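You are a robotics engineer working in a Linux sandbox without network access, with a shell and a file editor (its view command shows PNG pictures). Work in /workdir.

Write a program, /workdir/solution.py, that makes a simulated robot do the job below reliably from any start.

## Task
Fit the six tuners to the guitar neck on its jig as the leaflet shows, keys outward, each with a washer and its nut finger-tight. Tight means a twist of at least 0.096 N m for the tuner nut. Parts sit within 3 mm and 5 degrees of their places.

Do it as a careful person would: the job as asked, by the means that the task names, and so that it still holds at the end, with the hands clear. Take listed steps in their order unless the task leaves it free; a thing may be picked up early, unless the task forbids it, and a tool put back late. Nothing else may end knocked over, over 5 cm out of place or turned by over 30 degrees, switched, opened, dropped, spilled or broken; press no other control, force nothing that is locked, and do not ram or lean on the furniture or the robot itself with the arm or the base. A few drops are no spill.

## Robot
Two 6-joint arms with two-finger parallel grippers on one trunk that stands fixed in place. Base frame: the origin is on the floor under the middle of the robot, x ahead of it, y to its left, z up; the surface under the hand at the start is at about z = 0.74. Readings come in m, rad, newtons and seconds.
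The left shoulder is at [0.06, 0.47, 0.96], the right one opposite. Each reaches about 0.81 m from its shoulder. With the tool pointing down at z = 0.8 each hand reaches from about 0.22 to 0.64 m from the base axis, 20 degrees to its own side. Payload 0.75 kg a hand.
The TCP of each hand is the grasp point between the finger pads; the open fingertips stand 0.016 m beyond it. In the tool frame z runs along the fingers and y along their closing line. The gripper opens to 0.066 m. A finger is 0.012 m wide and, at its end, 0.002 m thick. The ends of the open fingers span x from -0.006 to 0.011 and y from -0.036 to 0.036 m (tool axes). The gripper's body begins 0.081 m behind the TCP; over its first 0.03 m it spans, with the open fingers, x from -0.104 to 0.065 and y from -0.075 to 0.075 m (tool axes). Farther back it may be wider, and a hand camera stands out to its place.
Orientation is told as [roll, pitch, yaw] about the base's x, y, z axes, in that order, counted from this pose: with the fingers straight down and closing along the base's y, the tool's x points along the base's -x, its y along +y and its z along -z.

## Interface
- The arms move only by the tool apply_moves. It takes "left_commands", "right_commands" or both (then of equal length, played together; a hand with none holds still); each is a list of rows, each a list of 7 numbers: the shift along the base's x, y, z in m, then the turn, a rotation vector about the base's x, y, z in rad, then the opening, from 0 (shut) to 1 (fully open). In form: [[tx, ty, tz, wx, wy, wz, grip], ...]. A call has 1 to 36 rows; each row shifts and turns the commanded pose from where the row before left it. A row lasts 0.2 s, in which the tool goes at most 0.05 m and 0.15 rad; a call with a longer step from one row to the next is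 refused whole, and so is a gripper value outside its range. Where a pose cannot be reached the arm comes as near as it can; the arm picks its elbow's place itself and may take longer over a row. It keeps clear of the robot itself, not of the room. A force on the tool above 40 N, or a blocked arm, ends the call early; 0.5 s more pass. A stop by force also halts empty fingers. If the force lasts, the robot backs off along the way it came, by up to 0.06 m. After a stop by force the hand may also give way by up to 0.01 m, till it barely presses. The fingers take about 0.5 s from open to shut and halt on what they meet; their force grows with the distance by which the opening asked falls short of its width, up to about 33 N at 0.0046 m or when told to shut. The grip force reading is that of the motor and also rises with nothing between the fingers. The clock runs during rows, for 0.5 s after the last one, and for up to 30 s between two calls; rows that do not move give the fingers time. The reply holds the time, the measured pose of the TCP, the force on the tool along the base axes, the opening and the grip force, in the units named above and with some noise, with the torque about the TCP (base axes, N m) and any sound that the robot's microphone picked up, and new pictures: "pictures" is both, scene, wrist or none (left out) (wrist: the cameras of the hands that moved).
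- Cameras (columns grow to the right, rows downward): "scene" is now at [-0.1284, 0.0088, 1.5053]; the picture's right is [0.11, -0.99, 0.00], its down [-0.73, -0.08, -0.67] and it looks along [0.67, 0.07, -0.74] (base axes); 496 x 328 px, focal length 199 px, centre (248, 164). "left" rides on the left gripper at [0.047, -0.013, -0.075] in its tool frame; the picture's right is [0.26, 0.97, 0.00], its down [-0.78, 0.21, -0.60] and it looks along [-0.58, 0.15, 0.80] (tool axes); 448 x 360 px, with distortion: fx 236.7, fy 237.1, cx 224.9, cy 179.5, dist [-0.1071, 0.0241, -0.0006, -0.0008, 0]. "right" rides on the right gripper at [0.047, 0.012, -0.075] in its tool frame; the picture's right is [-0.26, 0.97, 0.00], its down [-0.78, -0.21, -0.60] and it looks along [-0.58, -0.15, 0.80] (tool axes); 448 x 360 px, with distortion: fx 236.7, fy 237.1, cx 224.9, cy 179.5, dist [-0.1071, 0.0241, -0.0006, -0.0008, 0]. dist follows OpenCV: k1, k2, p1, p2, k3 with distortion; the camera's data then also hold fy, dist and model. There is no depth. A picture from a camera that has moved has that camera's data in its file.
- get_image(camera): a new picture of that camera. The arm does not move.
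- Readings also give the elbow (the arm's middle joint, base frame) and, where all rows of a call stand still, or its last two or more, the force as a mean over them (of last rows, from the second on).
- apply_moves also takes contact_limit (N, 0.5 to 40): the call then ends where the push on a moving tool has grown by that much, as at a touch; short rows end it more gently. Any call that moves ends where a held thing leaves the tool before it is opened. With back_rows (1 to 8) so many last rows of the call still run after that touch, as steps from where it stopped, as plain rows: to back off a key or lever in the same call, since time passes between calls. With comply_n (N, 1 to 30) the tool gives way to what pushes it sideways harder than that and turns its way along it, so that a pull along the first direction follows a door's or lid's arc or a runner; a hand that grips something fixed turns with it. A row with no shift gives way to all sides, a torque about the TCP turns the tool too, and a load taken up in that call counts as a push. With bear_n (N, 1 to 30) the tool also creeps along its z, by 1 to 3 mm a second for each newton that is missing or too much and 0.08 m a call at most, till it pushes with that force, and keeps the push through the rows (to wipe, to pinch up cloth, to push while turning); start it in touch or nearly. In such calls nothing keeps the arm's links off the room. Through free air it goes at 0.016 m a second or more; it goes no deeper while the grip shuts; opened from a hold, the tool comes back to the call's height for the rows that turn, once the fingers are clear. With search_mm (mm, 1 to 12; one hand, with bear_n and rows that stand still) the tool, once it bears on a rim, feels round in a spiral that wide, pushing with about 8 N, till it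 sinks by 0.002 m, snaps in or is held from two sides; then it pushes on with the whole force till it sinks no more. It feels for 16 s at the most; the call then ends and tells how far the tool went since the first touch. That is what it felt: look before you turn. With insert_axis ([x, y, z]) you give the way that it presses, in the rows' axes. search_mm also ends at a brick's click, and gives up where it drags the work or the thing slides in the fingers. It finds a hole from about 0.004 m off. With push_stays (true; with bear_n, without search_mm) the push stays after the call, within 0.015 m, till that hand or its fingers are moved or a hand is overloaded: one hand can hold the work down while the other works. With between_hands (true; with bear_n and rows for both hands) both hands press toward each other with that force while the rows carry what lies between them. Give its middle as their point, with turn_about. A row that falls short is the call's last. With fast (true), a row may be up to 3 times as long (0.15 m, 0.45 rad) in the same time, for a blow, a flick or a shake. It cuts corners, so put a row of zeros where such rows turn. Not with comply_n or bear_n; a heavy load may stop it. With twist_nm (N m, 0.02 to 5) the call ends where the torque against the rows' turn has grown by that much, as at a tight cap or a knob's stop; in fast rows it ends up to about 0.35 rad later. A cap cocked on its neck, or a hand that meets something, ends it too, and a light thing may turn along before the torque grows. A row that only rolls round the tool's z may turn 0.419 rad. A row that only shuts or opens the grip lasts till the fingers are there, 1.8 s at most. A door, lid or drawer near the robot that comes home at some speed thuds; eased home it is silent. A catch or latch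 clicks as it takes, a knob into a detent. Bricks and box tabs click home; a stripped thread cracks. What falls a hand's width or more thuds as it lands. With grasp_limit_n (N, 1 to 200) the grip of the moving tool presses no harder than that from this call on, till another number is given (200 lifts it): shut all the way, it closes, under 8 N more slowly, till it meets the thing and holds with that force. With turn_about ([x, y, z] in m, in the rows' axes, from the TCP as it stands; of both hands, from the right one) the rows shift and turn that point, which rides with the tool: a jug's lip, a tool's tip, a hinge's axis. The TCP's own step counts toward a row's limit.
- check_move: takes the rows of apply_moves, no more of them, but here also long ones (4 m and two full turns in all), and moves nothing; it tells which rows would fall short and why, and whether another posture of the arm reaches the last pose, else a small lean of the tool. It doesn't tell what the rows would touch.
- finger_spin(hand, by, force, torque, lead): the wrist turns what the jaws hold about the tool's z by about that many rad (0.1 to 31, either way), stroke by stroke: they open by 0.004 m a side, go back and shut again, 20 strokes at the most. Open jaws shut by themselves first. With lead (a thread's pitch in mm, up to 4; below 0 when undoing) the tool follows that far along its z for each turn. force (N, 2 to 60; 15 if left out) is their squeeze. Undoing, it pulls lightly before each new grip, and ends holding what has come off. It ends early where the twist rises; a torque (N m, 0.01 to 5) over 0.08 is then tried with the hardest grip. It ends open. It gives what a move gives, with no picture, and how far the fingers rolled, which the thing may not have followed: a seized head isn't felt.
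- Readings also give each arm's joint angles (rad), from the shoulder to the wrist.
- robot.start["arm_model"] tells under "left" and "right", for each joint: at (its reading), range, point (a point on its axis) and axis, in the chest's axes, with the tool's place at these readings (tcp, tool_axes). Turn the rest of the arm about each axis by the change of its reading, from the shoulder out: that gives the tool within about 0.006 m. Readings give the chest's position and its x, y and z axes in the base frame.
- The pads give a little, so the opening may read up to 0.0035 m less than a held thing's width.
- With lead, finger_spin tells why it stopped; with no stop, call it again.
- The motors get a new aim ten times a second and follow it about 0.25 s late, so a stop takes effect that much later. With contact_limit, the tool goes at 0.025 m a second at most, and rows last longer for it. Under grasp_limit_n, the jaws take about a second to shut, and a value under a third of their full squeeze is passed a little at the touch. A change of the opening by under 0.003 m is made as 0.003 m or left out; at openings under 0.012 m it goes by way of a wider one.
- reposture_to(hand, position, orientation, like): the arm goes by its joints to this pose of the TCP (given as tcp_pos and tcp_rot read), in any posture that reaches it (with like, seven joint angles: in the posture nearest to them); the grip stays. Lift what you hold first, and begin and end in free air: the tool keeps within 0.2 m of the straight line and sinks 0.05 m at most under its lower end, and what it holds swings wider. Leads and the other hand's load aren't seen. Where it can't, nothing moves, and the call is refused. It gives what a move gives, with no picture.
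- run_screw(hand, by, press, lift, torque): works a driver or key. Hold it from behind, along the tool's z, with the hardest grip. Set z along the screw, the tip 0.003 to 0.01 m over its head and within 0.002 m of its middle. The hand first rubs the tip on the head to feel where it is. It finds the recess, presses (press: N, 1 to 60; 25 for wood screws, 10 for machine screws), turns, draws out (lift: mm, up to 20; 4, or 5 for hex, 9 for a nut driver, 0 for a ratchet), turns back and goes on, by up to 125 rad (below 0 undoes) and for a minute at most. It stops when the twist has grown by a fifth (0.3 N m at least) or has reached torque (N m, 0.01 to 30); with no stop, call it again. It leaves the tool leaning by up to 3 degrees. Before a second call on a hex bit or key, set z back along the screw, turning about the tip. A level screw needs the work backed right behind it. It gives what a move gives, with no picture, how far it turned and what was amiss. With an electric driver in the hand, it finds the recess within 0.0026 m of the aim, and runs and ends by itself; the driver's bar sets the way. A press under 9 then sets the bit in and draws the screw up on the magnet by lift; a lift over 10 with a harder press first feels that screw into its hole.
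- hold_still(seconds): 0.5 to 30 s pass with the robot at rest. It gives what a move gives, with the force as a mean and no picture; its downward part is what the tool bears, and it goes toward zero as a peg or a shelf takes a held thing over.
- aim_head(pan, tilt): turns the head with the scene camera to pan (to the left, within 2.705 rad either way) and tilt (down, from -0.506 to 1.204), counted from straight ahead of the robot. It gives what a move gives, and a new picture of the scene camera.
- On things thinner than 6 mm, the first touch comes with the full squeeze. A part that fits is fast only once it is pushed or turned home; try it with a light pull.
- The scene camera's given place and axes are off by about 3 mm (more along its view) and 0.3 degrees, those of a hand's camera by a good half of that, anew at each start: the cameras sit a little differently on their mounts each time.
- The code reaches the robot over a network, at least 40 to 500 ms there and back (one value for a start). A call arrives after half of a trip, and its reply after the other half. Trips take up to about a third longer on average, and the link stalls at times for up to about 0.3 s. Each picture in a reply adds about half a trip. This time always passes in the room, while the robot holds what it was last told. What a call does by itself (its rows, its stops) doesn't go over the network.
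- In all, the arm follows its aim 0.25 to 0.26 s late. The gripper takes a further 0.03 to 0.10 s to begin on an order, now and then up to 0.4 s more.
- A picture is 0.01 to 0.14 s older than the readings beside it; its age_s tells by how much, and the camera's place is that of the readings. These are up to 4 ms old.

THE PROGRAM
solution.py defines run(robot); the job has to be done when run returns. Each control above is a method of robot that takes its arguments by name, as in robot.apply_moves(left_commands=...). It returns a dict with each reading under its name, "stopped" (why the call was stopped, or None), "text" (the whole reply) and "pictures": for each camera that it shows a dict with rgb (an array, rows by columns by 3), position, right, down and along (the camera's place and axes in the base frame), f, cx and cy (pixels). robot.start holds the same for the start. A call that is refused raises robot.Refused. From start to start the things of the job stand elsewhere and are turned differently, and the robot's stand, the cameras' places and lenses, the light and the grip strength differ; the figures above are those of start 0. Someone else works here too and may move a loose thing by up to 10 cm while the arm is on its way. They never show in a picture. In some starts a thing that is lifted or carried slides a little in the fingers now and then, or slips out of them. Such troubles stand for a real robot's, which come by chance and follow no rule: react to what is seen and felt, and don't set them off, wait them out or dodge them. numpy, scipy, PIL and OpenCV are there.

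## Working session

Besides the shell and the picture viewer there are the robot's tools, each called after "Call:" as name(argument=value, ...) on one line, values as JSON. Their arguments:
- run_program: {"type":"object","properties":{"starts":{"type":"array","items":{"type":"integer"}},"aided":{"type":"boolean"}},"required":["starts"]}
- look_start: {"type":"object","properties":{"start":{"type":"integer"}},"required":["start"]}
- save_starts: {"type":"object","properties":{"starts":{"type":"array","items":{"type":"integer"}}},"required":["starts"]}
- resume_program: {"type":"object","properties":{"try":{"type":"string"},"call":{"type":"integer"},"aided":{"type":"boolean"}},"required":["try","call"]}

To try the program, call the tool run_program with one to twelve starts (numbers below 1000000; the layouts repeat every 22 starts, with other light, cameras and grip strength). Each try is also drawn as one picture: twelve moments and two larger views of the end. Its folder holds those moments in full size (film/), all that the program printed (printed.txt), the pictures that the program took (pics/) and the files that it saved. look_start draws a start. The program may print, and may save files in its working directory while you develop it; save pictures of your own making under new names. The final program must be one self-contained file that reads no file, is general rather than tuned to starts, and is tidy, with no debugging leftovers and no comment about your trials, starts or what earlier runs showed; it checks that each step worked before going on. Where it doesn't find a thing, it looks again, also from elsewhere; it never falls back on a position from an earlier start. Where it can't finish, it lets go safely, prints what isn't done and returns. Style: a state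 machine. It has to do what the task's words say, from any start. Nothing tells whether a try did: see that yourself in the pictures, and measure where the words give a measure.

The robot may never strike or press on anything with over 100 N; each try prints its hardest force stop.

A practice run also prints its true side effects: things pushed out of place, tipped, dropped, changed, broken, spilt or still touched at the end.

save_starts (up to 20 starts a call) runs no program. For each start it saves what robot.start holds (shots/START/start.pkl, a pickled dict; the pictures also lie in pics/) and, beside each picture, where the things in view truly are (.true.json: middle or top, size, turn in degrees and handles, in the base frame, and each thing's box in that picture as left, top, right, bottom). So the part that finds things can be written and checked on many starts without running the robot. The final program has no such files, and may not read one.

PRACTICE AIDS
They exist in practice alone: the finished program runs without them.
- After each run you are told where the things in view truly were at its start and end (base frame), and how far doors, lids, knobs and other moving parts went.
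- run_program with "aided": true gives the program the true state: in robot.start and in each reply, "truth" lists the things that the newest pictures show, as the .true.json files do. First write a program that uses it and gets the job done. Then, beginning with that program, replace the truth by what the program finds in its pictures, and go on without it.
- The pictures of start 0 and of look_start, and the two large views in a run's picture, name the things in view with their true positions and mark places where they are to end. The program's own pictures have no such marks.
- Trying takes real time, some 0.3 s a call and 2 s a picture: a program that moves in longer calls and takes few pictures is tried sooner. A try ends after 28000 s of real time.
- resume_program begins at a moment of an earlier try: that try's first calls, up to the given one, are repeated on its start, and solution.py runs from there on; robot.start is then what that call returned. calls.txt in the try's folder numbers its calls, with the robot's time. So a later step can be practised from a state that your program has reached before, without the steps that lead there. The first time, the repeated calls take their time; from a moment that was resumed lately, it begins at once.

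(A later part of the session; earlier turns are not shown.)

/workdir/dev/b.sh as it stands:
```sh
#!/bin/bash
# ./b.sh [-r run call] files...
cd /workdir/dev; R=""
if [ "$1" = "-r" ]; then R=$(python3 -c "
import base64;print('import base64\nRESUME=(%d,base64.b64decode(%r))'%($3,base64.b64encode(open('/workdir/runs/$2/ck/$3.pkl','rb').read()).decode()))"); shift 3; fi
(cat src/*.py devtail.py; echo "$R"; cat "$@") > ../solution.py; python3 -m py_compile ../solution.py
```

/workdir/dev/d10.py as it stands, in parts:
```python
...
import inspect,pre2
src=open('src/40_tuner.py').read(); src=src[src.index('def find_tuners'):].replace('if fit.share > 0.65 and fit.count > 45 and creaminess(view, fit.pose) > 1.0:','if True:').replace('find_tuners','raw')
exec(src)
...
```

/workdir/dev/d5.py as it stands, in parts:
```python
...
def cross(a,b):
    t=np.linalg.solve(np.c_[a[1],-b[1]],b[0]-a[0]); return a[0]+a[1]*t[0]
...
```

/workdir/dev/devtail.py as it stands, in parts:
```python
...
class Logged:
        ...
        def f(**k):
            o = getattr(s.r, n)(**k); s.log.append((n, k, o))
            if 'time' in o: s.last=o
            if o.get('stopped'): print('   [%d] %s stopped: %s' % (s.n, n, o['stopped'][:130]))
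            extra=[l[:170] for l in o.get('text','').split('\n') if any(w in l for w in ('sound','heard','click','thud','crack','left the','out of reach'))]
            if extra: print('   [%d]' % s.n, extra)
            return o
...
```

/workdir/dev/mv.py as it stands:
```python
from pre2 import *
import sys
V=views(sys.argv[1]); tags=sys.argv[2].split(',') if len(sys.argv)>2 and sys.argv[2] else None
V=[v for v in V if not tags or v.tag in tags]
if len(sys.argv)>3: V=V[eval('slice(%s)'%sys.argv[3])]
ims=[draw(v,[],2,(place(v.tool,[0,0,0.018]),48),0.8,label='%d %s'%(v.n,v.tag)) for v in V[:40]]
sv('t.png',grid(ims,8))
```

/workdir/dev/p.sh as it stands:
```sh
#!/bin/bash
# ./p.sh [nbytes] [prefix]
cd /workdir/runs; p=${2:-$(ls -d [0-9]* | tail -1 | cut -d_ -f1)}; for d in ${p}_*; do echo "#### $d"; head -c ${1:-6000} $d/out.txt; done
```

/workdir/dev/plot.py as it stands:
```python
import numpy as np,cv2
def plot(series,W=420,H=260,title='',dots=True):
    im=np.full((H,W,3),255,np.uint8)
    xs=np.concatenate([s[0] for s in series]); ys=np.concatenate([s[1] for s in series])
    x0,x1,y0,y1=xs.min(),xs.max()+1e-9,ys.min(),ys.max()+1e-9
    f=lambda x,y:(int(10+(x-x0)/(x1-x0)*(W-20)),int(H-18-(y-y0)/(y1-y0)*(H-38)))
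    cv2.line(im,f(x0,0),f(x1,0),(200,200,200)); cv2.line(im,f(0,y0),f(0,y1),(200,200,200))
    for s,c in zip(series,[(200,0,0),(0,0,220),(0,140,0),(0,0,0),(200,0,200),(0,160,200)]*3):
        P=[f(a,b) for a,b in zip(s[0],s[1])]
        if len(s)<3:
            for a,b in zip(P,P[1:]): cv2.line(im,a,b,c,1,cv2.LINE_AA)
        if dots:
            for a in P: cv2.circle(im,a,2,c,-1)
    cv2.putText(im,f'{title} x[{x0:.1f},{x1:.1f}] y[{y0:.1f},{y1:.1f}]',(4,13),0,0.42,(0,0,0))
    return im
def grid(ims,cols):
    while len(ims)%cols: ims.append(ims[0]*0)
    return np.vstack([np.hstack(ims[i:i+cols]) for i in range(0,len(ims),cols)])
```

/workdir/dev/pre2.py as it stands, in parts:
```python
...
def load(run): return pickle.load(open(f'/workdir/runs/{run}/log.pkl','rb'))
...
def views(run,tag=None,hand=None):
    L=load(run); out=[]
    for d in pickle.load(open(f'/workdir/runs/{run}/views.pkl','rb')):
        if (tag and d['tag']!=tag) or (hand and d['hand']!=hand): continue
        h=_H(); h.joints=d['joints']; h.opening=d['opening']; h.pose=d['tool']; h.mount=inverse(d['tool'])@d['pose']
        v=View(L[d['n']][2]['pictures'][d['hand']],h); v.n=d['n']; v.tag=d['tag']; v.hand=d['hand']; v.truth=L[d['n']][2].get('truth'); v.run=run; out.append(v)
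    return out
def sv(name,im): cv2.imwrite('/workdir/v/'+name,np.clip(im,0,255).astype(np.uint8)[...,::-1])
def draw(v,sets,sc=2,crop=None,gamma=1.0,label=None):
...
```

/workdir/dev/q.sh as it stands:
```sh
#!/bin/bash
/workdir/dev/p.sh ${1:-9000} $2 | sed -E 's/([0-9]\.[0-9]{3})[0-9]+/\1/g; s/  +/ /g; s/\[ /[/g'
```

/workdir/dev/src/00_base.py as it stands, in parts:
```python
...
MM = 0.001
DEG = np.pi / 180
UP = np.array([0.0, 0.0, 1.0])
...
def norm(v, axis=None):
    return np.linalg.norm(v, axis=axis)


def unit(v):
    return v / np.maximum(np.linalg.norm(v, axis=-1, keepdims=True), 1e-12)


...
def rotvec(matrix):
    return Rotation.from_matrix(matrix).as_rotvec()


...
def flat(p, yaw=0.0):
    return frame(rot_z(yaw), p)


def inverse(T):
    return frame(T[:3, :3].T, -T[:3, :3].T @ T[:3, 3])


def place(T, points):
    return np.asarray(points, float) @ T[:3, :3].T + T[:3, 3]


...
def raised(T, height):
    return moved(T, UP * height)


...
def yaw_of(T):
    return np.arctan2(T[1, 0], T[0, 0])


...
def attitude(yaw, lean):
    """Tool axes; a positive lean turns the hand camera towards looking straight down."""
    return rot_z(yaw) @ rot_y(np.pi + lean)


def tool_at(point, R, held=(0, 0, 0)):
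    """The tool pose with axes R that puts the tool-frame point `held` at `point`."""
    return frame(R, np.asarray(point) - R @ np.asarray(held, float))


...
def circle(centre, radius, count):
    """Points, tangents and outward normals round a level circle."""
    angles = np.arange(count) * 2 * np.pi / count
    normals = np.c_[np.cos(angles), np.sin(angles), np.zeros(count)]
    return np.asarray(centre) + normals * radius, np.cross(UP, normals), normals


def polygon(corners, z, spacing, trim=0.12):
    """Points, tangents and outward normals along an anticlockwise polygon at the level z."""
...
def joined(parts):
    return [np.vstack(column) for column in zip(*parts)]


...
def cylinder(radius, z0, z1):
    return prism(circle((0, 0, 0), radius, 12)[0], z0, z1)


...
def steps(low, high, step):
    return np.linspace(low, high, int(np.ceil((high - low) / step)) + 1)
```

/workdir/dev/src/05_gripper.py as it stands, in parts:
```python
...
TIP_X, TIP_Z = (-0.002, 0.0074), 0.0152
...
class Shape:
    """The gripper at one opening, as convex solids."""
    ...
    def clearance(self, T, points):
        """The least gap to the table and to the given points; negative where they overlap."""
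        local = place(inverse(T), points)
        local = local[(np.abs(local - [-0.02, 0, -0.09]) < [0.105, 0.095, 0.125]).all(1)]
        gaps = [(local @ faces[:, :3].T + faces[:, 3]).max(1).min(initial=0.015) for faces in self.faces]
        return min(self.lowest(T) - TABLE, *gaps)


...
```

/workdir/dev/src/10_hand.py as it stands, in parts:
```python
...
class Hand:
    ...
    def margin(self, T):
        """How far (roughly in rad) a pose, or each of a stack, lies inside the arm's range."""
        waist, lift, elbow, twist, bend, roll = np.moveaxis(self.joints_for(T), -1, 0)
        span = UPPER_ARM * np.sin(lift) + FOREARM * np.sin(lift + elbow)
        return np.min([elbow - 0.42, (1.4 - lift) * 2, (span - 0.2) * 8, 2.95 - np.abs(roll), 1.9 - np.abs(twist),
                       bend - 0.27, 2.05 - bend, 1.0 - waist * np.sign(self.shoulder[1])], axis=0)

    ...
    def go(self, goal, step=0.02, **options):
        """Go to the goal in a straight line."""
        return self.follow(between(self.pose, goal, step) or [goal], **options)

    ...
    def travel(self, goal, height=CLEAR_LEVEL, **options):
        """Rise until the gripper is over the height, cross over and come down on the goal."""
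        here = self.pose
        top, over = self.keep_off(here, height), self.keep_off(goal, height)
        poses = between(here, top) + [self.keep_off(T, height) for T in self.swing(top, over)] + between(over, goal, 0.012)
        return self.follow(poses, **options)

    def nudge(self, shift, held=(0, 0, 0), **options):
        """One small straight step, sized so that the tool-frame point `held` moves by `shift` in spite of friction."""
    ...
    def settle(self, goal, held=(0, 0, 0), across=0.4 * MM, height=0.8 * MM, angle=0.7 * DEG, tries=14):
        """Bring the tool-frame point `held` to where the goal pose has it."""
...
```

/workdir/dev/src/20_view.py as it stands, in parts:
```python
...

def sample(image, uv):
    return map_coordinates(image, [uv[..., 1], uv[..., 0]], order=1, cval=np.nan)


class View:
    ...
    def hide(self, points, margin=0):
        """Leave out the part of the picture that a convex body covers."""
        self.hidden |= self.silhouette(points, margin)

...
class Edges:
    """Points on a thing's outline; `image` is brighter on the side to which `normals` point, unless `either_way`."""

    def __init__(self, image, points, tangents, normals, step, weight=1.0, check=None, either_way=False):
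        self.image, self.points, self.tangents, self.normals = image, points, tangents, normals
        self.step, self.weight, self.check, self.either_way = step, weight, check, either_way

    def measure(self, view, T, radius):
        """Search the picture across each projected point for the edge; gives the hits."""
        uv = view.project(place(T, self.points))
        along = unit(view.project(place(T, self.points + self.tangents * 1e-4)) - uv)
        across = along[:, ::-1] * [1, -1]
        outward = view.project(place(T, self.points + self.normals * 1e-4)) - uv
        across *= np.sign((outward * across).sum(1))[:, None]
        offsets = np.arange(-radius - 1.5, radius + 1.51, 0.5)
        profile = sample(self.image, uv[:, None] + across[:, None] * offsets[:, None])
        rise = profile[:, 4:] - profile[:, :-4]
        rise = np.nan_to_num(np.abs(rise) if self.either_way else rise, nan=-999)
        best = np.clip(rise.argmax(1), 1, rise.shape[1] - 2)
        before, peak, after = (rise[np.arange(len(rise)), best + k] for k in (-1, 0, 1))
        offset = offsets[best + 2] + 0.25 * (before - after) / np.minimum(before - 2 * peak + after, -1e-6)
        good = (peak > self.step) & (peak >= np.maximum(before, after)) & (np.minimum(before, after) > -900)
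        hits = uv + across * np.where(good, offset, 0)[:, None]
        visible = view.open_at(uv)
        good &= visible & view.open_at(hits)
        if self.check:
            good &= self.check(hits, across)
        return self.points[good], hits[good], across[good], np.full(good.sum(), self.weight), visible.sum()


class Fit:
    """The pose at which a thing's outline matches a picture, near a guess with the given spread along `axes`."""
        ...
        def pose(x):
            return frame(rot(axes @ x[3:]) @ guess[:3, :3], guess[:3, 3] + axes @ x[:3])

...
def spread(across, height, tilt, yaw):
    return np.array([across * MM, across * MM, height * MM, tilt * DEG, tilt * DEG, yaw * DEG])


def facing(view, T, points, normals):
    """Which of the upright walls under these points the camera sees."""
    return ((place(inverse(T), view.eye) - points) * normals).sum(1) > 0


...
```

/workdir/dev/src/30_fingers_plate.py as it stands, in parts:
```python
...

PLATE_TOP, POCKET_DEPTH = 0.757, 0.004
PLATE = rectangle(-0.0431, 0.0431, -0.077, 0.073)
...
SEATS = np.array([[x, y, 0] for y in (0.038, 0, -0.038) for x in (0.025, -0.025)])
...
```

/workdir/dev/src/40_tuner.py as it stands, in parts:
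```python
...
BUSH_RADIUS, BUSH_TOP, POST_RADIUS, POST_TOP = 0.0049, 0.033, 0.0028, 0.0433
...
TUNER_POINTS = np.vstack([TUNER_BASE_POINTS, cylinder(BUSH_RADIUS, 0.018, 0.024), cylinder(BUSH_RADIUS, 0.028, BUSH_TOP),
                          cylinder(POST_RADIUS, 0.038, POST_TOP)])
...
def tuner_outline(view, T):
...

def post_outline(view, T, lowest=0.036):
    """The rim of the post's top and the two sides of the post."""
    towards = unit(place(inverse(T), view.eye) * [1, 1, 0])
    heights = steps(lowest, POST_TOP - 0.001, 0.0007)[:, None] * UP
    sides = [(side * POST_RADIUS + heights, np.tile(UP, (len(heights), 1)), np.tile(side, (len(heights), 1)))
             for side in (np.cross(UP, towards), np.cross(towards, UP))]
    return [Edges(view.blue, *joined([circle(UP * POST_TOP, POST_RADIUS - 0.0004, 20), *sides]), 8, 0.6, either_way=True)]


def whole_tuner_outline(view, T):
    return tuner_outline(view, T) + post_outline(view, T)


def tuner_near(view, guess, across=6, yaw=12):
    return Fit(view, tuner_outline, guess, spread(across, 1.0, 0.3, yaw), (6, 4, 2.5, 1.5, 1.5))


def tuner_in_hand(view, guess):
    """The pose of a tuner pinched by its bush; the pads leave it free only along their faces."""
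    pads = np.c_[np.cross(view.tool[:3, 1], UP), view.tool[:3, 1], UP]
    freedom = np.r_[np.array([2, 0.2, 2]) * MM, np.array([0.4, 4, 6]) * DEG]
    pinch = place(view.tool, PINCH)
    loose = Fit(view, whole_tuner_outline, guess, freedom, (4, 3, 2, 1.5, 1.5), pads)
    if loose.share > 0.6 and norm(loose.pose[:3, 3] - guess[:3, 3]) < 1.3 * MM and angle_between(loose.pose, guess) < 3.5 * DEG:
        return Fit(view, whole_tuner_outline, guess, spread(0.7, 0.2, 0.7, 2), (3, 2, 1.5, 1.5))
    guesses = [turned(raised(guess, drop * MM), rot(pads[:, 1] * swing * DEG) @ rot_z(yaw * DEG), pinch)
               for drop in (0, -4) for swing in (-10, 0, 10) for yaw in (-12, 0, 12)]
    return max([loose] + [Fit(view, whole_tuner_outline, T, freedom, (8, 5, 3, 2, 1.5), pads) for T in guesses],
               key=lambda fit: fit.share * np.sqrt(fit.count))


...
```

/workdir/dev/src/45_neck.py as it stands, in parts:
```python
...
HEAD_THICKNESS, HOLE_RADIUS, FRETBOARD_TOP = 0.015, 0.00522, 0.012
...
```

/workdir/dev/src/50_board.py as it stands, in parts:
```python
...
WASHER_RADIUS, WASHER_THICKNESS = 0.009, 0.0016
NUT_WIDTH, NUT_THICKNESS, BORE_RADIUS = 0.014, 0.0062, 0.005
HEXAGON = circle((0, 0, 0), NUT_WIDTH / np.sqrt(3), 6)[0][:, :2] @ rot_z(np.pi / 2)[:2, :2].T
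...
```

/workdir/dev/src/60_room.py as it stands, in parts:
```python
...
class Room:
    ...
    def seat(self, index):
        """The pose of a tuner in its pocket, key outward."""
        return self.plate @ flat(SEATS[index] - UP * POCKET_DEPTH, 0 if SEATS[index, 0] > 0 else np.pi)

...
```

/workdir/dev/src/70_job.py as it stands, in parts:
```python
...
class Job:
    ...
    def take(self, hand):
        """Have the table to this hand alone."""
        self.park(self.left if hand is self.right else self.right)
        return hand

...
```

```bash
cd /workdir/dev; ./q.sh 30000 | sed -E 's/ t [0-9.]+$//; s/stopped: stopped in//; s/; the commanded.*//' | cut -c1-130; python3 mv.py 031_start7
```

```text
#### 031_start7
down xy [-3.95 0.81] tip 33.9 yaw -6.8 op 13.3 14.3 Fz 2.9 M [-0.17, 0.05, -0.07] [(0.789, 0, -97.0)]
y0 52.947 [-0.21, 0.13, 0.54]
0 set 1 xy [-1.12 -0.1 ] tip 33.8 yaw 53.1 op 30.4 0.0 Fz 3.2 M [0.09, -0.12, -0.04] [(0.789, 0, -97.0)]
 [514] ["right hand out of reach, approached as far as the arm can: row 1 (row 1: the arm can't take that pose from this posture; 
 turned xy [0.16 0.08] tip 33.7 yaw 51.3 op 13.3 22.9 Fz 4.5 M [-0.03, 0.1, 0.04] [(0.789, 1, -98.0)]
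60 set 3 xy [0.4 -0.77] tip 31.7 yaw 54.0 op 30.4 0.0 Fz -5.6 M [0.09, -0.1, -0.02] [(0.789, 0, -98.0)]
 [521] ["right hand out of reach, approached as far as the arm can: row 1 (row 1: the arm can't take that pose from this posture; 
 turned xy [0.26 0.03] tip 31.8 yaw 48.4 op 13.3 22.3 Fz 1.2 M [-0.19, 0.16, -0.04] [(0.789, 1, -102.0)]
 [523] ["right hand out of reach, approached as far as the arm can: row 1 (row 1: the arm can't take that pose from this posture; 
120 set 1 xy [-0.31 1.26] tip 32.3 yaw 50.5 op 30.4 0.1 Fz -0.8 M [-0.08, 0.06, 0.0] [(0.789, 0, -102.0)]
 turned xy [1.37 1.46] tip 31.7 yaw -7.1 op 13.3 23.0 Fz 11.8 M [-0.04, -0.09, 0.23] [(0.789, 1, -157.0)]
180 set 2 xy [0.36 0.7 ] tip 32.1 yaw 50.0 op 30.4 0.0 Fz -5.5 M [-0.12, 0.02, 0.01] [(0.789, 0, -157.0)]
 turned xy [-0.32 0.82] tip 32.0 yaw -6.7 op 13.3 23.0 Fz 2.8 M [0.05, -0.03, 0.28] [(0.788, 0, 144.0)]
240 set 3 xy [0.69 0.14] tip 31.7 yaw 50.5 op 30.4 0.0 Fz -4.3 M [0.08, -0.08, 0.01] [(0.788, 0, 144.0)]
 turned xy [0.42 1. ] tip 31.7 yaw -6.8 op 13.3 22.8 Fz 5.5 M [-0.04, 0.01, 0.19] [(0.788, 0, 84.0)]
300 set 0 xy [0.31 -0.05] tip 32.9 yaw 50.8 op 30.4 0.0 Fz -6.0 M [0.09, -0.05, -0.02] [(0.788, 0, 84.0)]
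 turned xy [0.12 1.53] tip 32.4 yaw -6.8 op 13.3 22.7 Fz 6.4 M [-0.03, 0.0, 0.23] [(0.788, 1, 23.0)]
360 set 0 xy [0.95 0.52] tip 33.4 yaw 50.7 op 30.4 0.0 Fz -6.2 M [-0.14, 0.04, 0.01] [(0.788, 0, 23.0)]
 turned xy [0.79 1.03] tip 33.0 yaw -7.0 op 13.3 23.2 Fz 5.7 M [-0.05, -0.07, 0.14] [(0.788, 1, -36.0)]
420 set 0 xy [0.93 -0.88] tip 33.1 yaw 50.4 op 30.4 0.2 Fz -5.7 M [-0.11, 0.07, -0.05] [(0.788, 0, -37.0)]
 turned xy [0.23 1.13] tip 33.1 yaw -6.9 op 13.3 22.7 Fz 5.1 M [-0.13, -0.05, 0.19] [(0.788, 2, -96.0)]
480 set 1 xy [-0.12 0.94] tip 33.0 yaw 50.9 op 30.4 0.0 Fz 3.3 M [-0.13, 0.06, -0.02] [(0.788, 0, -96.0)]
 [556] ["right hand out of reach, approached as far as the arm can: row 1 (row 1: the arm can't take that pose from this posture; 
 turned xy [-0.07 0.77] tip 32.8 yaw 50.6 op 13.3 23.2 Fz 5.5 M [-0.13, 0.15, 0.02] [(0.788, 0, -98.0)]
 [558] ["right hand out of reach, approached as far as the arm can: row 1 (row 1: the arm can't take that pose from this posture; 
540 set 4 xy [0.53 0.52] tip 31.9 yaw 50.7 op 30.1 0.1 Fz -4.9 M [-0.17, 0.07, 0.03] [(0.788, 0, -98.0)]
 turned xy [-0.28 1.33] tip 31.7 yaw -7.0 op 13.3 22.9 Fz 4.8 M [-0.01, 0.03, 0.16] [(0.788, 0, -157.0)]
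600 set 2 xy [0.78 0.66] tip 31.8 yaw 50.0 op 30.4 0.1 Fz -0.2 M [-0.09, 0.02, -0.03] [(0.788, 0, -157.0)]
 turned xy [0.83 1.3 ] tip 31.4 yaw -7.0 op 13.3 23.5 Fz 5.8 M [-0.04, -0.09, 0.16] [(0.787, 1, 144.0)]
660 set 1 xy [-0.21 -0.88] tip 31.1 yaw 51.9 op 30.4 0.0 Fz -2.8 M [-0.02, 0.04, -0.02] [(0.787, 0, 144.0)]
 turned xy [-1.68 0.38] tip 30.9 yaw -7.2 op 13.3 23.5 Fz 1.9 M [-0.05, -0.02, 0.18] [(0.787, 1, 85.0)]
720 set 1 xy [-0.56 0.42] tip 32.7 yaw 49.9 op 30.4 0.0 Fz 3.2 M [-0.06, 0.11, -0.04] [(0.787, 0, 85.0)]
 [581] ["right hand out of reach, approached as far as the arm can: row 1 (row 1: the arm can't take that pose from this posture; 
 turned xy [-0.41 0.29] tip 32.2 yaw 50.0 op 13.3 22.7 Fz 5.5 M [-0.09, 0.15, 0.0] [(0.787, 1, 81.0)]
 [583] ["right hand out of reach, approached as far as the arm can: row 1 (row 1: the arm can't take that pose from this posture; 
780 set 4 xy [-0.52 -0.31] tip 30.3 yaw 50.4 op 30.4 0.1 Fz -5.3 M [-0.1, 0.1, 0.01] [(0.787, 0, 82.0)]
 [589] ["right hand out of reach, approached as far as the arm can: row 1 (row 1: the arm can't take that pose from this posture; 
 turned xy [-0.49 -0.72] tip 30.4 yaw 49.9 op 13.3 23.2 Fz -0.7 M [0.15, -0.07, 0.02] [(0.787, 1, 82.0)]
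 [591] ["right hand out of reach, approached as far as the arm can: row 1 (row 1: the arm can't take that pose from this posture; 
840 set 0 xy [-0.03 0.2 ] tip 31.1 yaw 50.6 op 30.4 0.0 Fz -2.9 M [0.03, -0.05, 0.02] [(0.787, 0, 82.0)]
 [593] ["right hand out of reach, approached as far as the arm can: row 1 (row 1: the arm can't take that pose from this posture; 
 turned xy [-0.14 0.05] tip 31.1 yaw 49.8 op 13.3 23.0 Fz 0.7 M [0.13, -0.1, 0.01] [(0.787, 0, 81.0)]
 [595] ["right hand out of reach, approached as far as the arm can: row 1 (row 1: the arm can't take that pose from this posture; 
900 set 0 xy [0.4 0.32] tip 31.5 yaw 50.3 op 30.4 0.0 Fz -1.4 M [-0.04, 0.03, -0.02] [(0.787, 0, 81.0)]
 [597] ["right hand out of reach, approached as far as the arm can: row 1 (row 1: the arm can't take that pose from this posture; 
 turned xy [0.3 0.43] tip 31.6 yaw 49.5 op 13.3 22.9 Fz 0.0 M [0.1, -0.07, 0.01] [(0.787, 1, 80.0)]
 [599] ["right hand out of reach, approached as far as the arm can: row 1 (row 1: the arm can't take that pose from this posture; 
960 set 0 xy [0.54 -0.18] tip 31.5 yaw 50.4 op 30.1 0.1 Fz 0.2 M [0.09, -0.09, -0.06] [(0.787, 0, 81.0)]
 [601] ["right hand out of reach, approached as far as the arm can: row 1 (row 1: the arm can't take that pose from this posture; 
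 turned xy [0.32 0.42] tip 31.7 yaw 49.5 op 13.3 23.3 Fz 2.8 M [0.02, -0.07, 0.05] [(0.787, 1, 80.0)]
 [603] ["right hand out of reach, approached as far as the arm can: row 1 (row 1: the arm can't take that pose from this posture; 
1020 set 5 xy [-0.86 0.68] tip 29.4 yaw 50.6 op 30.4 0.1 Fz -6.0 M [0.09, -0.07, 0.08] [(0.787, 0, 80.0)]
 turned xy [-1.56 0.24] tip 30.0 yaw -7.0 op 13.3 22.9 Fz 0.6 M [0.13, -0.05, 0.2] [(0.787, 1, 23.0)]
1080 set 2 xy [0.82 -0.74] tip 31.4 yaw 50.2 op 30.4 0.1 Fz 1.9 M [-0.13, 0.02, -0.06] [(0.787, 0, 23.0)]
 turned xy [0.34 0.63] tip 30.9 yaw -6.4 op 13.3 22.7 Fz 5.8 M [-0.01, -0.09, 0.17] [(0.787, 0, -36.0)]
1140 set 0 xy [0.63 -0.38] tip 30.4 yaw 50.7 op 30.4 0.1 Fz -6.4 M [-0.12, 0.04, -0.08] [(0.787, 0, -36.0)]
 turned xy [-0.51 0.47] tip 30.3 yaw -6.5 op 13.3 23.2 Fz 3.3 M [-0.01, -0.08, 0.22] [(0.787, 1, -95.0)]
1200 set 2 xy [0.62 0.98] tip 31.4 yaw 50.7 op 30.4 0.1 Fz 3.6 M [-0.15, 0.07, 0.0] [(0.787, 0, -95.0)]
 turned xy [1.06 0.89] tip 30.8 yaw -7.0 op 13.3 23.0 Fz 6.9 M [-0.06, -0.1, 0.18] [(0.787, 1, -156.0)]
1260 set 1 xy [-0.38 0.01] tip 30.9 yaw 50.1 op 30.4 0.1 Fz -6.0 M [0.12, -0.02, 0.03] [(0.787, 0, -156.0)]
 turned xy [-0.07 1.45] tip 30.8 yaw -6.4 op 13.3 22.7 Fz 6.0 M [-0.03, -0.01, 0.2] [(0.786, 1, 144.0)]
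1320 set 1 xy [0.49 -0.58] tip 31.1 yaw 50.1 op 30.4 0.0 Fz -1.8 M [-0.15, 0.03, -0.02] [(0.786, 0, 144.0)]
 turned xy [0.54 1.63] tip 31.3 yaw -6.1 op 13.3 22.6 Fz 7.0 M [-0.07, 0.0, 0.16] [(0.786, 1, 84.0)]
1380 set 6 xy [0.15 0.02] tip 30.7 yaw 50.8 op 30.4 0.2 Fz -0.7 M [-0.15, 0.01, -0.06] [(0.786, 0, 84.0)]
 turned xy [-0.69 1.38] tip 30.3 yaw -6.7 op 13.3 22.8 Fz 4.3 M [-0.01, -0.03, 0.2] [(0.786, 0, 24.0)]
1440 set 2 xy [0.32 -0.73] tip 30.1 yaw 51.0 op 30.4 0.1 Fz 3.0 M [-0.15, 0.05, -0.02] [(0.786, 0, 24.0)]
 turned xy [-0.1 1.18] tip 29.6 yaw -7.5 op 13.3 22.7 Fz 6.1 M [-0.02, -0.07, 0.19] [(0.786, 1, -37.0)]
1500 set 3 xy [0.09 -0.73] tip 29.4 yaw 50.2 op 30.4 0.0 Fz -1.5 M [-0.14, 0.04, -0.1] [(0.786, 0, -37.0)]
 turned xy [-1.18 0.85] tip 29.1 yaw -6.6 op 13.3 22.7 Fz 4.8 M [-0.03, -0.1, 0.22] [(0.786, 1, -95.0)]
1560 set 5 xy [0.18 0.2 ] tip 29.7 yaw 50.0 op 30.4 0.1 Fz -3.7 M [0.0, 0.02, 0.03] [(0.786, 0, -95.0)]
 turned xy [-0.3 0.83] tip 29.7 yaw -6.8 op 13.3 23.0 Fz 3.8 M [-0.02, 0.06, 0.21] [(0.786, 1, -156.0)]
1620 set 1 xy [0.37 -0.53] tip 30.2 yaw 50.8 op 30.4 0.0 Fz 2.5 M [-0.15, 0.09, 0.01] [(0.786, 0, -156.0)]
 turned xy [-0.24 1.44] tip 30.0 yaw -6.6 op 13.3 22.5 Fz 4.1 M [0.0, -0.06, 0.15] [(0.785, 1, 144.0)]
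 [677] ["right hand out of reach, approached as far as the arm can: row 1 (row 1: the arm can't take that pose from this posture; 
1680 set 6 xy [-0.13 0.51] tip 29.8 yaw 51.3 op 30.4 0.1 Fz -0.1 M [0.07, -0.08, 0.1] [(0.785, 0, 144.0)]
 turned xy [-0.11 1.14] tip 29.4 yaw -7.1 op 13.3 22.7 Fz 6.3 M [-0.05, -0.05, 0.16] [(0.785, 1, 84.0)]
1740 set 2 xy [0.47 -0.7 ] tip 29.4 yaw 50.0 op 30.4 0.1 Fz -0.1 M [-0.02, 0.02, 0.01] [(0.785, 0, 84.0)]
 turned xy [-0.71 1.27] tip 29.1 yaw -6.9 op 13.3 22.9 Fz 5.9 M [-0.08, -0.08, 0.19] [(0.785, 1, 24.0)]
1800 set 0 xy [0.06 0.2 ] tip 29.1 yaw 50.8 op 30.4 0.0 Fz -6.3 M [-0.14, 0.01, -0.06] [(0.785, 0, 24.0)]
 turned xy [-0.03 1.25] tip 29.1 yaw -6.7 op 13.3 23.1 Fz 4.0 M [0.03, -0.06, 0.22] [(0.785, 1, -36.0)]
1860 set 3 xy [0.31 0.82] tip 29.6 yaw 50.1 op 30.4 0.1 Fz -5.0 M [0.13, -0.1, 0.03] [(0.785, 0, -36.0)]
 turned xy [0.08 0.96] tip 29.5 yaw -6.7 op 13.3 22.7 Fz 4.5 M [-0.01, -0.06, 0.18] [(0.785, 0, -96.0)]
1920 set 6 xy [0.24 -0.29] tip 28.7 yaw 50.7 op 30.4 0.1 Fz 3.3 M [-0.16, 0.09, -0.02] [(0.785, 0, -96.0)]
 turned xy [0.13 1.29] tip 28.8 yaw -7.1 op 13.3 22.8 Fz 7.2 M [0.06, -0.04, 0.12] [(0.785, 1, -157.0)]
1980 set 5 xy [0.05 0.77] tip 29.8 yaw 50.0 op 30.4 0.0 Fz 0.9 M [0.09, -0.01, 0.02] [(0.785, 0, -157.0)]
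 turned xy [0.28 1.4 ] tip 29.6 yaw -6.6 op 13.3 23.2 Fz 4.7 M [-0.01, -0.08, 0.15] [(0.784, 0, 144.0)]
2040 set 1 xy [-0.78 0.65] tip 29.5 yaw 50.3 op 30.1 0.0 Fz -3.0 M [-0.1, 0.07, -0.03] [(0.784, 0, 144.0)]
 turned xy [-0.46 1.22] tip 29.1 yaw -6.3 op 13.3 23.1 Fz 3.5 M [0.0, -0.04, 0.2] [(0.784, 1, 85.0)]
 [729] ["right hand out of reach, approached as far as the arm can: row 1 (row 1: the arm can't take that pose from this posture; 
2100 set 6 xy [0.76 0.47] tip 29.4 yaw 51.5 op 30.4 0.1 Fz 2.1 M [-0.11, 0.05, -0.12] [(0.784, 0, 84.0)]
 turned xy [0.03 0.97] tip 28.9 yaw -7.1 op 13.3 23.1 Fz 4.2 M [0.01, -0.04, 0.2] [(0.784, 0, 23.0)]
2160 set 2 xy [0.32 -1.03] tip 29.3 yaw 50.8 op 30.1 0.0 Fz 2.6 M [0.14, -0.08, -0.05] [(0.784, 0, 23.0)]
 turned xy [0.13 1.13] tip 29.3 yaw -7.1 op 13.3 23.8 Fz 5.2 M [-0.1, -0.05, 0.24] [(0.784, 2, -36.0)]
2220 set 5 xy [-0.25 0.74] tip 29.5 yaw 50.2 op 30.4 0.1 Fz 1.7 M [-0.11, 0.05, -0.02] [(0.784, 0, -36.0)]
 turned xy [0.56 1.26] tip 29.1 yaw -6.6 op 13.3 23.0 Fz 4.6 M [-0.04, -0.03, 0.21] [(0.784, 1, -95.0)]
2280 set 0 xy [0.36 -0.43] tip 28.6 yaw 50.8 op 30.4 0.1 Fz -5.6 M [-0.13, 0.04, -0.05] [(0.784, 0, -96.0)]
 turned xy [-0.49 1.3 ] tip 29.0 yaw -7.3 op 13.3 23.0 Fz 4.3 M [-0.03, -0.05, 0.25] [(0.784, 1, -157.0)]
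2340 set 2 xy [0.43 -0.15] tip 28.7 yaw 50.4 op 30.4 0.1 Fz 3.9 M [-0.13, 0.04, -0.03] [(0.784, 0, -157.0)]
 [760] ['heard: thud']
 turned xy [-0.65 0.72] tip 28.7 yaw -7.6 op 13.3 23.0 Fz 3.1 M [0.07, -0.04, 0.21] [(0.783, 0, 143.0)]
2400 set 0 xy [0.39 -0.51] tip 28.8 yaw 50.6 op 30.4 0.0 Fz -6.1 M [-0.13, 0.09, -0.05] [(0.783, 0, 143.0)]
 turned xy [-0.36 1.19] tip 28.9 yaw -6.8 op 13.3 23.1 Fz 3.2 M [0.0, -0.08, 0.18] [(0.783, 0, 84.0)]
2460 set 2 xy [0.25 -0.04] tip 29.6 yaw 50.7 op 30.4 0.0 Fz 1.3 M [-0.12, 0.06, -0.06] [(0.783, 0, 84.0)]
 turned xy [-0.16 1.29] tip 29.2 yaw -6.8 op 13.3 23.1 Fz 5.3 M [-0.03, -0.04, 0.17] [(0.783, 1, 23.0)]
2520 set 0 xy [0.33 -0.92] tip 29.6 yaw 50.6 op 30.4 0.1 Fz -6.5 M [-0.13, 0.06, -0.05] [(0.783, 0, 24.0)]
 turned xy [-0.77 1.28] tip 29.2 yaw -7.0 op 13.3 22.3 Fz 5.1 M [-0.01, -0.05, 0.18] [(0.783, 1, -36.0)]
2580 set 3 xy [0.6 0.1] tip 29.5 yaw 50.6 op 30.4 0.0 Fz 1.2 M [-0.1, 0.06, 0.04] [(0.783, 0, -36.0)]
 [783] ["right hand out of reach, approached as far as the arm can: row 1 (row 1: the arm can't take that pose from this posture; 
 turned xy [0.44 0.06] tip 29.4 yaw 50.3 op 13.3 22.9 Fz 1.1 M [0.12, -0.12, 0.02] [(0.783, 2, -38.0)]
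 [785] ["right hand out of reach, approached as far as the arm can: row 1 (row 1: the arm can't take that pose from this posture; 
ck 785
 [786] ["right hand out of reach, approached as far as the arm can: row 1 (row 1: the arm can't take that pose from this posture; 
more xy [0.62 -1.74] tip 28.4 yaw 50.2 op 30.4 0.1 Fz 2.1 M [-0.17, 0.12, 0.0] [(0.783, 0, -38.0)]
 [0.08 -0.05 0.01]
end xy [1.44 -2.84] tip 59.5 yaw 49.8 op 30.4 0.0 Fz -5.8 M [0.08, -0.05, 0.01] [(0.783, 0, -38.0)]
```

View /workdir/v/t.png

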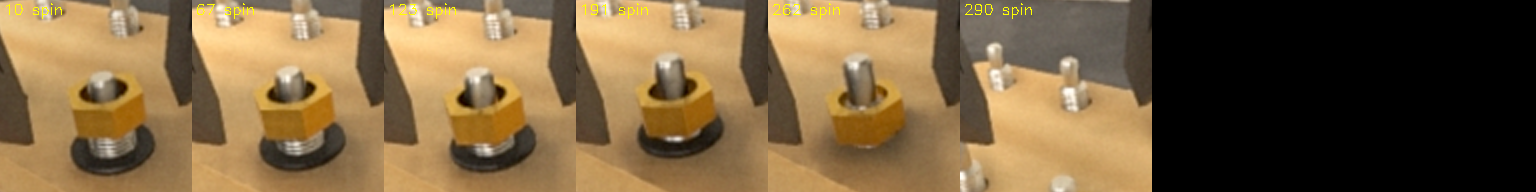

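```bash
cd /workdir/dev
cat > w7.py <<'EOF'
PAD=np.array([0.0027,0,0.0092])
def tips_at(point,yaw,lean):
    return tool_at(point+UP*(0.006*np.cos(lean)+0.0047*abs(np.sin(lean))),attitude(yaw,lean),PAD)
@dev
def run(job,name):
    room,robot=job.room,job.robot
    foot=place(room.plate,[0,-0.019,-POCKET_DEPTH])
    for hand,cases in ((job.right,((0,0),(0,150),(20,150),(40,150),(-20,10),(-35,10),(-45,10))),(job.left,((0,-20),(-25,-20),(-40,-30)))):
      job.take(hand)
      for lean,yaw in cases:
        def at(h): return tips_at(foot+UP*h*MM,yaw*DEG,lean*DEG)
        def low(): return (min(place(hand.pose,[[x,s*0.007,TIP_Z] for x in TIP_X for s in(-1,1)])[:,2])-foot[2])*1e3
        print(hand.name,lean,yaw,'margin %.2f'%hand.margin(at(26)),'clear %.1f'%(1e3*Shape(0.014).clearance(at(30),np.vstack([place(room.seat(k),TUNER_POINTS) for k in range(6)]))))
        if hand.margin(at(26))<0: continue
        hand.grip=0.014/0.066
        hand.travel(at(36)); hand.settle(at(30),PAD,across=1.5*MM); out=[]
        for k in range(8):
            hand.nudge(UP*-0.9*MM,PAD); out.append('%.1f(%.0f)'%(low(),hand.reply[hand.name+'_ft_force'][2]))
        print('   ',*out)
        hand.go(raised(hand.pose,0.02))
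EOF
./b.sh -r 024_start7 390 w7.py; python3 - <<'EOF'
import sys; sys.path.insert(0,'/workdir/dev')
from pre2 import *
L=load('031_start7'); t=[(L[i][2].get('time'),len(L[i][1].get('right_commands',[]))) for i in range(215,235)]; print(t)
EOF
```

```text
[(945.0, 1), (945.9, 1), (946.8, 1), (947.9, 1), (950.2, 8), (952.2, 1), (954.5, 8), (955.5, 1), (957.0, 1), (959.3, 8), (961.2, 1), (963.6, 8), (964.5, 1), (965.3, 1), (966.5, 1), (967.3, 1), (968.2, 1), (969.1, 1), (970.4, 1), (974.0, 8)]
```

Call:
resume_program(try="024_start7", call=390, aided=true)

```text
start 7: the program ran to its end; ended at 643 s after 121 calls; force stops 0; side effects: none; picture: runs/032_start7/film.png
truly, at the start (base frame, m): guitar neck middle [0.248, 0.327, 0.754], turned -87.0 degrees; tuner middle [0.549, -0.098, 0.762], turned -51.0 degrees; fibre washer middle [0.427, -0.203, 0.761], turned -97.0 degrees; tuner middle [0.401, -0.385, 0.762], turned 83.0 degrees; fibre washer middle [0.461, -0.207, 0.761], turned -97.0 degrees; tuner middle [0.337, -0.317, 0.762], turned -59.0 degrees; fibre washer middle [0.495, -0.211, 0.761], turned -97.0 degrees; tuner middle [0.335, -0.176, 0.762], turned 41.0 degrees; fibre washer middle [0.423, -0.237, 0.761], turned -97.0 degrees; tuner middle [0.64, -0.169, 0.762], turned 9.0 degrees; fibre washer middle [0.457, -0.241, 0.761], turned -97.0 degrees; tuner middle [0.282, -0.406, 0.762], turned -30.0 degrees; tuner nut middle [0.419, -0.271, 0.763], turned -97.0 degrees; tuner nut middle [0.453, -0.275, 0.763], turned -97.0 degrees; tuner nut middle [0.487, -0.278, 0.763], turned -97.0 degrees; tuner nut middle [0.415, -0.304, 0.763], turned -97.0 degrees
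truly, at the end (base frame, m): guitar neck middle [0.394, 0.197, 0.778], turned -90.0 degrees; tuner middle [0.354, -0.034, 0.774], turned -90.0 degrees; fibre washer middle [0.427, -0.203, 0.761], turned -97.0 degrees; tuner middle [0.433, -0.034, 0.774], turned 90.0 degrees; fibre washer middle [0.461, -0.207, 0.761], turned -97.0 degrees; tuner middle [0.433, 0.004, 0.774], turned 90.0 degrees; fibre washer middle [0.495, -0.211, 0.761], turned -97.0 degrees; tuner middle [0.354, 0.004, 0.774], turned -90.0 degrees; fibre washer middle [0.423, -0.237, 0.761], turned -97.0 degrees; tuner middle [0.354, -0.072, 0.774], turned -90.0 degrees; fibre washer middle [0.457, -0.241, 0.761], turned -97.0 degrees; tuner middle [0.433, -0.072, 0.774], turned 90.0 degrees; fibre washer middle [0.491, -0.245, 0.761], turned -97.0 degrees; tuner nut middle [0.419, -0.271, 0.763], turned -97.0 degrees; tuner nut middle [0.453, -0.275, 0.763], turned -97.0 degrees; tuner nut middle [0.487, -0.278, 0.763], turned -97.0 degrees
```

```bash
cd /workdir/dev; ./q.sh | cut -c1-150
```

```text
#### 032_start7
right 0 0 margin 0.57 clear 11.5
 28.4(-2) 27.4(-1) 27.2(-0) 26.5(1) 26.1(4) 26.1(5) 26.1(5) 26.1(6)
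right 0 150 margin 0.59 clear 6.4
 30.5(-2) 29.8(-2) 28.8(-2) 27.7(-1) 27.5(0) 26.0(1) 26.0(3) 25.9(4)
right 20 150 margin 0.63 clear 5.0
 28.2(-1) 27.0(-1) 26.3(1) 26.2(3) 26.3(4) 26.2(8) 26.3(5) 26.0(4)
right 40 150 margin 0.62 clear 3.6
 29.8(3) 29.8(3) 28.0(3) 27.8(3) 26.5(4) 26.3(0) 26.3(2) 26.3(4)
right -20 10 margin 0.47 clear 4.6
 28.1(2) 28.2(2) 27.9(-0) 26.9(0) 27.0(4) 26.7(5) 26.7(7) 26.7(6)
right -35 10 margin 0.32 clear 0.4
 29.7(-2) 29.3(3) 28.4(2) 27.3(4) 27.1(3) 27.1(3) 27.1(4) 27.1(4)
right -45 10 margin 0.35 clear -2.6
 28.0(3) 27.3(3) 27.3(6) 27.4(5) 27.2(4) 27.1(6) 27.1(7) 27.1(8)
left 0 -20 margin -0.41 clear 5.3
left -25 -20 margin 0.35 clear 2.0
 29.7(-0) 27.1(2) 27.1(3) 27.0(1) 26.9(1) 27.0(2) 26.9(4) 26.9(5)
left -40 -30 margin 0.28 clear 3.6
 28.3(4) 27.5(2) 27.3(4) 27.3(4) 27.4(-1) 27.4(4) 27.5(5) 27.6(7)
```

```bash
cd /workdir/dev
python3 - <<'EOF'
p='src/20_view.py'; s=open(p).read()
s=s.replace('''def sample(image, uv):
    return''','''def sample(image, uv):
    if image.ndim == 3:
        return np.stack([sample(channel, uv) for channel in cv2.split(image)], -1)
    return''')
s=s.replace('''    """Points on a thing's outline; `image` is brighter on the side to which `normals` point, unless `either_way`."""

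    def __init__(self, image, points, tangents, normals, step, weight=1.0, check=None, either_way=False):
        self.image, self.points, self.tangents, self.normals = image, points, tangents, normals
        self.step, self.weight, self.check, self.either_way = step, weight, check, either_way
''','''    """Points on a thing's outline, across which a grey image brightens along `normals`, or a colour image changes."""

    def __init__(self, image, points, tangents, normals, step, weight=1.0, check=None):
        self.image, self.points, self.tangents, self.normals = image, points, tangents, normals
        self.step, self.weight, self.check = step, weight, check
''')
s=s.replace("np.abs(rise) if self.either_way else rise","norm(rise, 2) if rise.ndim == 3 else rise")
open(p,'w').write(s)
p='src/40_tuner.py'; s=open(p).read()
a=s.index('def post_outline'); b=s.index('def whole_tuner_outline')
s=s[:a]+'''def flanks(view, T, centre, radius, low, high):
    """The two lines along which the camera's rays graze an upright cylinder."""
    aside = np.cross(UP, unit((place(inverse(T), view.eye) - centre) * [1, 1, 0]))
    axis = centre + steps(low, high, 0.0007)[:, None] * UP
    return joined([(axis + side * radius, np.tile(UP, (len(axis), 1)), np.tile(side, (len(axis), 1))) for side in (aside, -aside)])


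def post_edges(view, T, foot=np.zeros(3)):
    return joined([circle(foot + UP * POST_TOP, POST_RADIUS - 0.0004, 20), flanks(view, T, foot, POST_RADIUS, 0.036, POST_TOP - MM)])


'''+s[b:]
s=s.replace("return tuner_outline(view, T) + post_outline(view, T)","return tuner_outline(view, T) + [Edges(view.rgb, *post_edges(view, T), 14, 0.6)]")
a=s.index('def tuner_near'); b=s.index('def tuner_in_hand'); s=s[:a]+s[b:]
open(p,'w').write(s)
p='src/30_fingers_plate.py'; s=open(p).read()
s=s.replace("PLATE_TOP, POCKET_DEPTH = 0.757, 0.004","PLATE_TOP, POCKET_DEPTH = 0.756, 0.004")
open(p,'w').write(s)
p='src/50_board.py'; s=open(p).read()
s=s.rstrip('\n')+'''


def washer_outline(view, T):
    parts = []
    for radius, outward in ((WASHER_RADIUS, 1), (HOLE_RADIUS, -1)):
        points, tangents, normals = circle((0, 0, 0), radius, int(radius * 4400))
        wall = facing(view, T, points, outward * normals)
        parts.append((points - UP * WASHER_THICKNESS * wall[:, None], tangents, outward * normals))
    return [Edges(view.rgb.max(2), *joined(parts), 12)]


def nut_outline(view, T):
    top, bottom = polygon(HEXAGON, 0, 0.0012), polygon(HEXAGON, -NUT_THICKNESS, 0.0012)
    wall = facing(view, T, top[0], top[2])
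    return [Edges(view.rgb, *joined([top, [column[wall] for column in bottom], circle((0, 0, 0), BORE_RADIUS, 24)]), 14)]


'''
open(p,'w').write(s)
EOF
cat > r1.py <<'EOF'
from pre2 import *
import io
def ck(run,n):
    name,hands,state=pickle.load(open(f'/workdir/runs/{run}/ck/{n}.pkl','rb')); return state['room'][2],state
room,st=ck('025_start7',502)
plate=room['plate']; board=room['board']
def posts_outline(view,T):
    feet=SEATS-UP*POCKET_DEPTH
    return [Edges(view.rgb,*joined([post_edges(view,T,f) for f in feet]+[flanks(view,T,f,0.0047,0.029,0.032) for f in feet]),14)]
V=views('025_start7')+views('031_start7')[:3]+views('026_start7')[8:11]; ims=[]
for v in V:
    pts=[]; s='%d %s'%(v.n,v.tag)
    if v.tag in('washer_at','washer_up','washer_post','nut_at','nut_up','nut_post') :
        w=v.tag[0]=='w'; G=[0.0025,0,0.013] if w else [0,0,0.0132]
        g=flat(place(v.tool,G)+UP*(0.0008 if w else 0.0031),yaw_of(v.tool)+np.pi/2); o=washer_outline if w else nut_outline
        f=Fit(v,o,g,spread(2,0.5,3,5),(5,3,2,1.5,1.5)); pts.append(place(f.pose,o(v,f.pose)[0].points))
        s+=' ring n%d %.2f %s %s'%(f.count,f.share,(place(inverse(v.tool),f.pose[:3,3])-place(inverse(v.tool),g[:3,3]))*1e3,rotvec(f.pose[:3,:3]@g[:3,:3].T)/DEG)
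        v.hide(place(f.pose,cylinder(0.009 if w else 0.008,-0.0016 if w else -0.0063,0)),1)
    if v.tag in('head','washer_post','nut_post','washer_done','spin'):
        f=Fit(v,posts_outline,plate,spread(2,0.5,0.1,0.3),(5,3,2,1.5,1.5)); pts.append(place(f.pose,posts_outline(v,f.pose)[0].points))
        s+=' posts n%d %.2f %s'%(f.count,f.share,(place(f.pose,SEATS[5])-place(plate,SEATS[5]))*1e3)
    if pts: print(s); ims.append(draw(v,pts,2,(place(v.tool,[0,0,0.018]),75),0.8))
sv('t.png',grid(ims,5))
EOF
python3 r1.py
```

```text
3 head posts n151 0.56 [ 0.38 -0.1  -0.08]
14 washer_at ring n48 0.79 [-1.55 -0.23  0.39] [ 0.85  3.28 -1.13]
16 washer_at ring n26 0.55 [-1.6  -1.24 -0.17] [-1.52 -1.82  0.03]
18 washer_up ring n38 0.84 [-2.1  -0.83 -0.05] [-4.12  0.51  0.01]
24 washer_post ring n37 0.82 [-2.06 -0.83 -0.02] [-4.37  0.68 -0.01] posts n92 0.56 [ 0.19  0.38 -0.2 ]
32 washer_post ring n34 0.76 [-2.08 -0.81 -0.02] [-4.37  0.87  0.01] posts n56 0.61 [ 0.2   0.5  -0.38]
35 washer_post ring n39 0.87 [-2.18 -0.96  0.02] [-3.8   1.43 -0.02] posts n37 0.55 [0.12 0.4  0.04]
63 washer_done posts n76 0.45 [0.06 0.2  0.35]
75 nut_at ring n42 0.54 [ 0.3  -0.04 -0.01] [-0.41 -1.39 -1.67]
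77 nut_at ring n22 0.45 [-0.02 -0.2  -0.03] [-1.09 -1.24 -0.45]
79 nut_up ring n18 0.38 [-0.24 -0.41 -0.02] [-0.04 -1.66  0.33]
95 nut_post ring n19 0.38 [0.1  0.1  0.08] [0.33 1.02 2.59] posts n70 0.52 [ 0.22  0.79 -0.17]
106 nut_post ring n15 0.31 [0.26 0.28 0.03] [ 0.97  0.6  -1.  ] posts n70 0.58 [0.06 0.34 0.2 ]
112 nut_post ring n23 0.46 [ 0.04 -0.03  0.  ] [1.26 0.1  1.07] posts n62 0.61 [0.08 0.28 0.06]
10 spin posts n91 0.58 [-0.23 -0.02  0.17]
67 spin posts n77 0.49 [0.56 0.69 0.07]
123 spin posts n88 0.56 [-0.01  0.51  0.02]
18 spin posts n98 0.63 [ 0.27 -0.47 -0.08]
20 spin posts n90 0.45 [-0.16 -0.89 -0.05]
22 spin posts n87 0.44 [-0.18 -0.74 -0.26]
```

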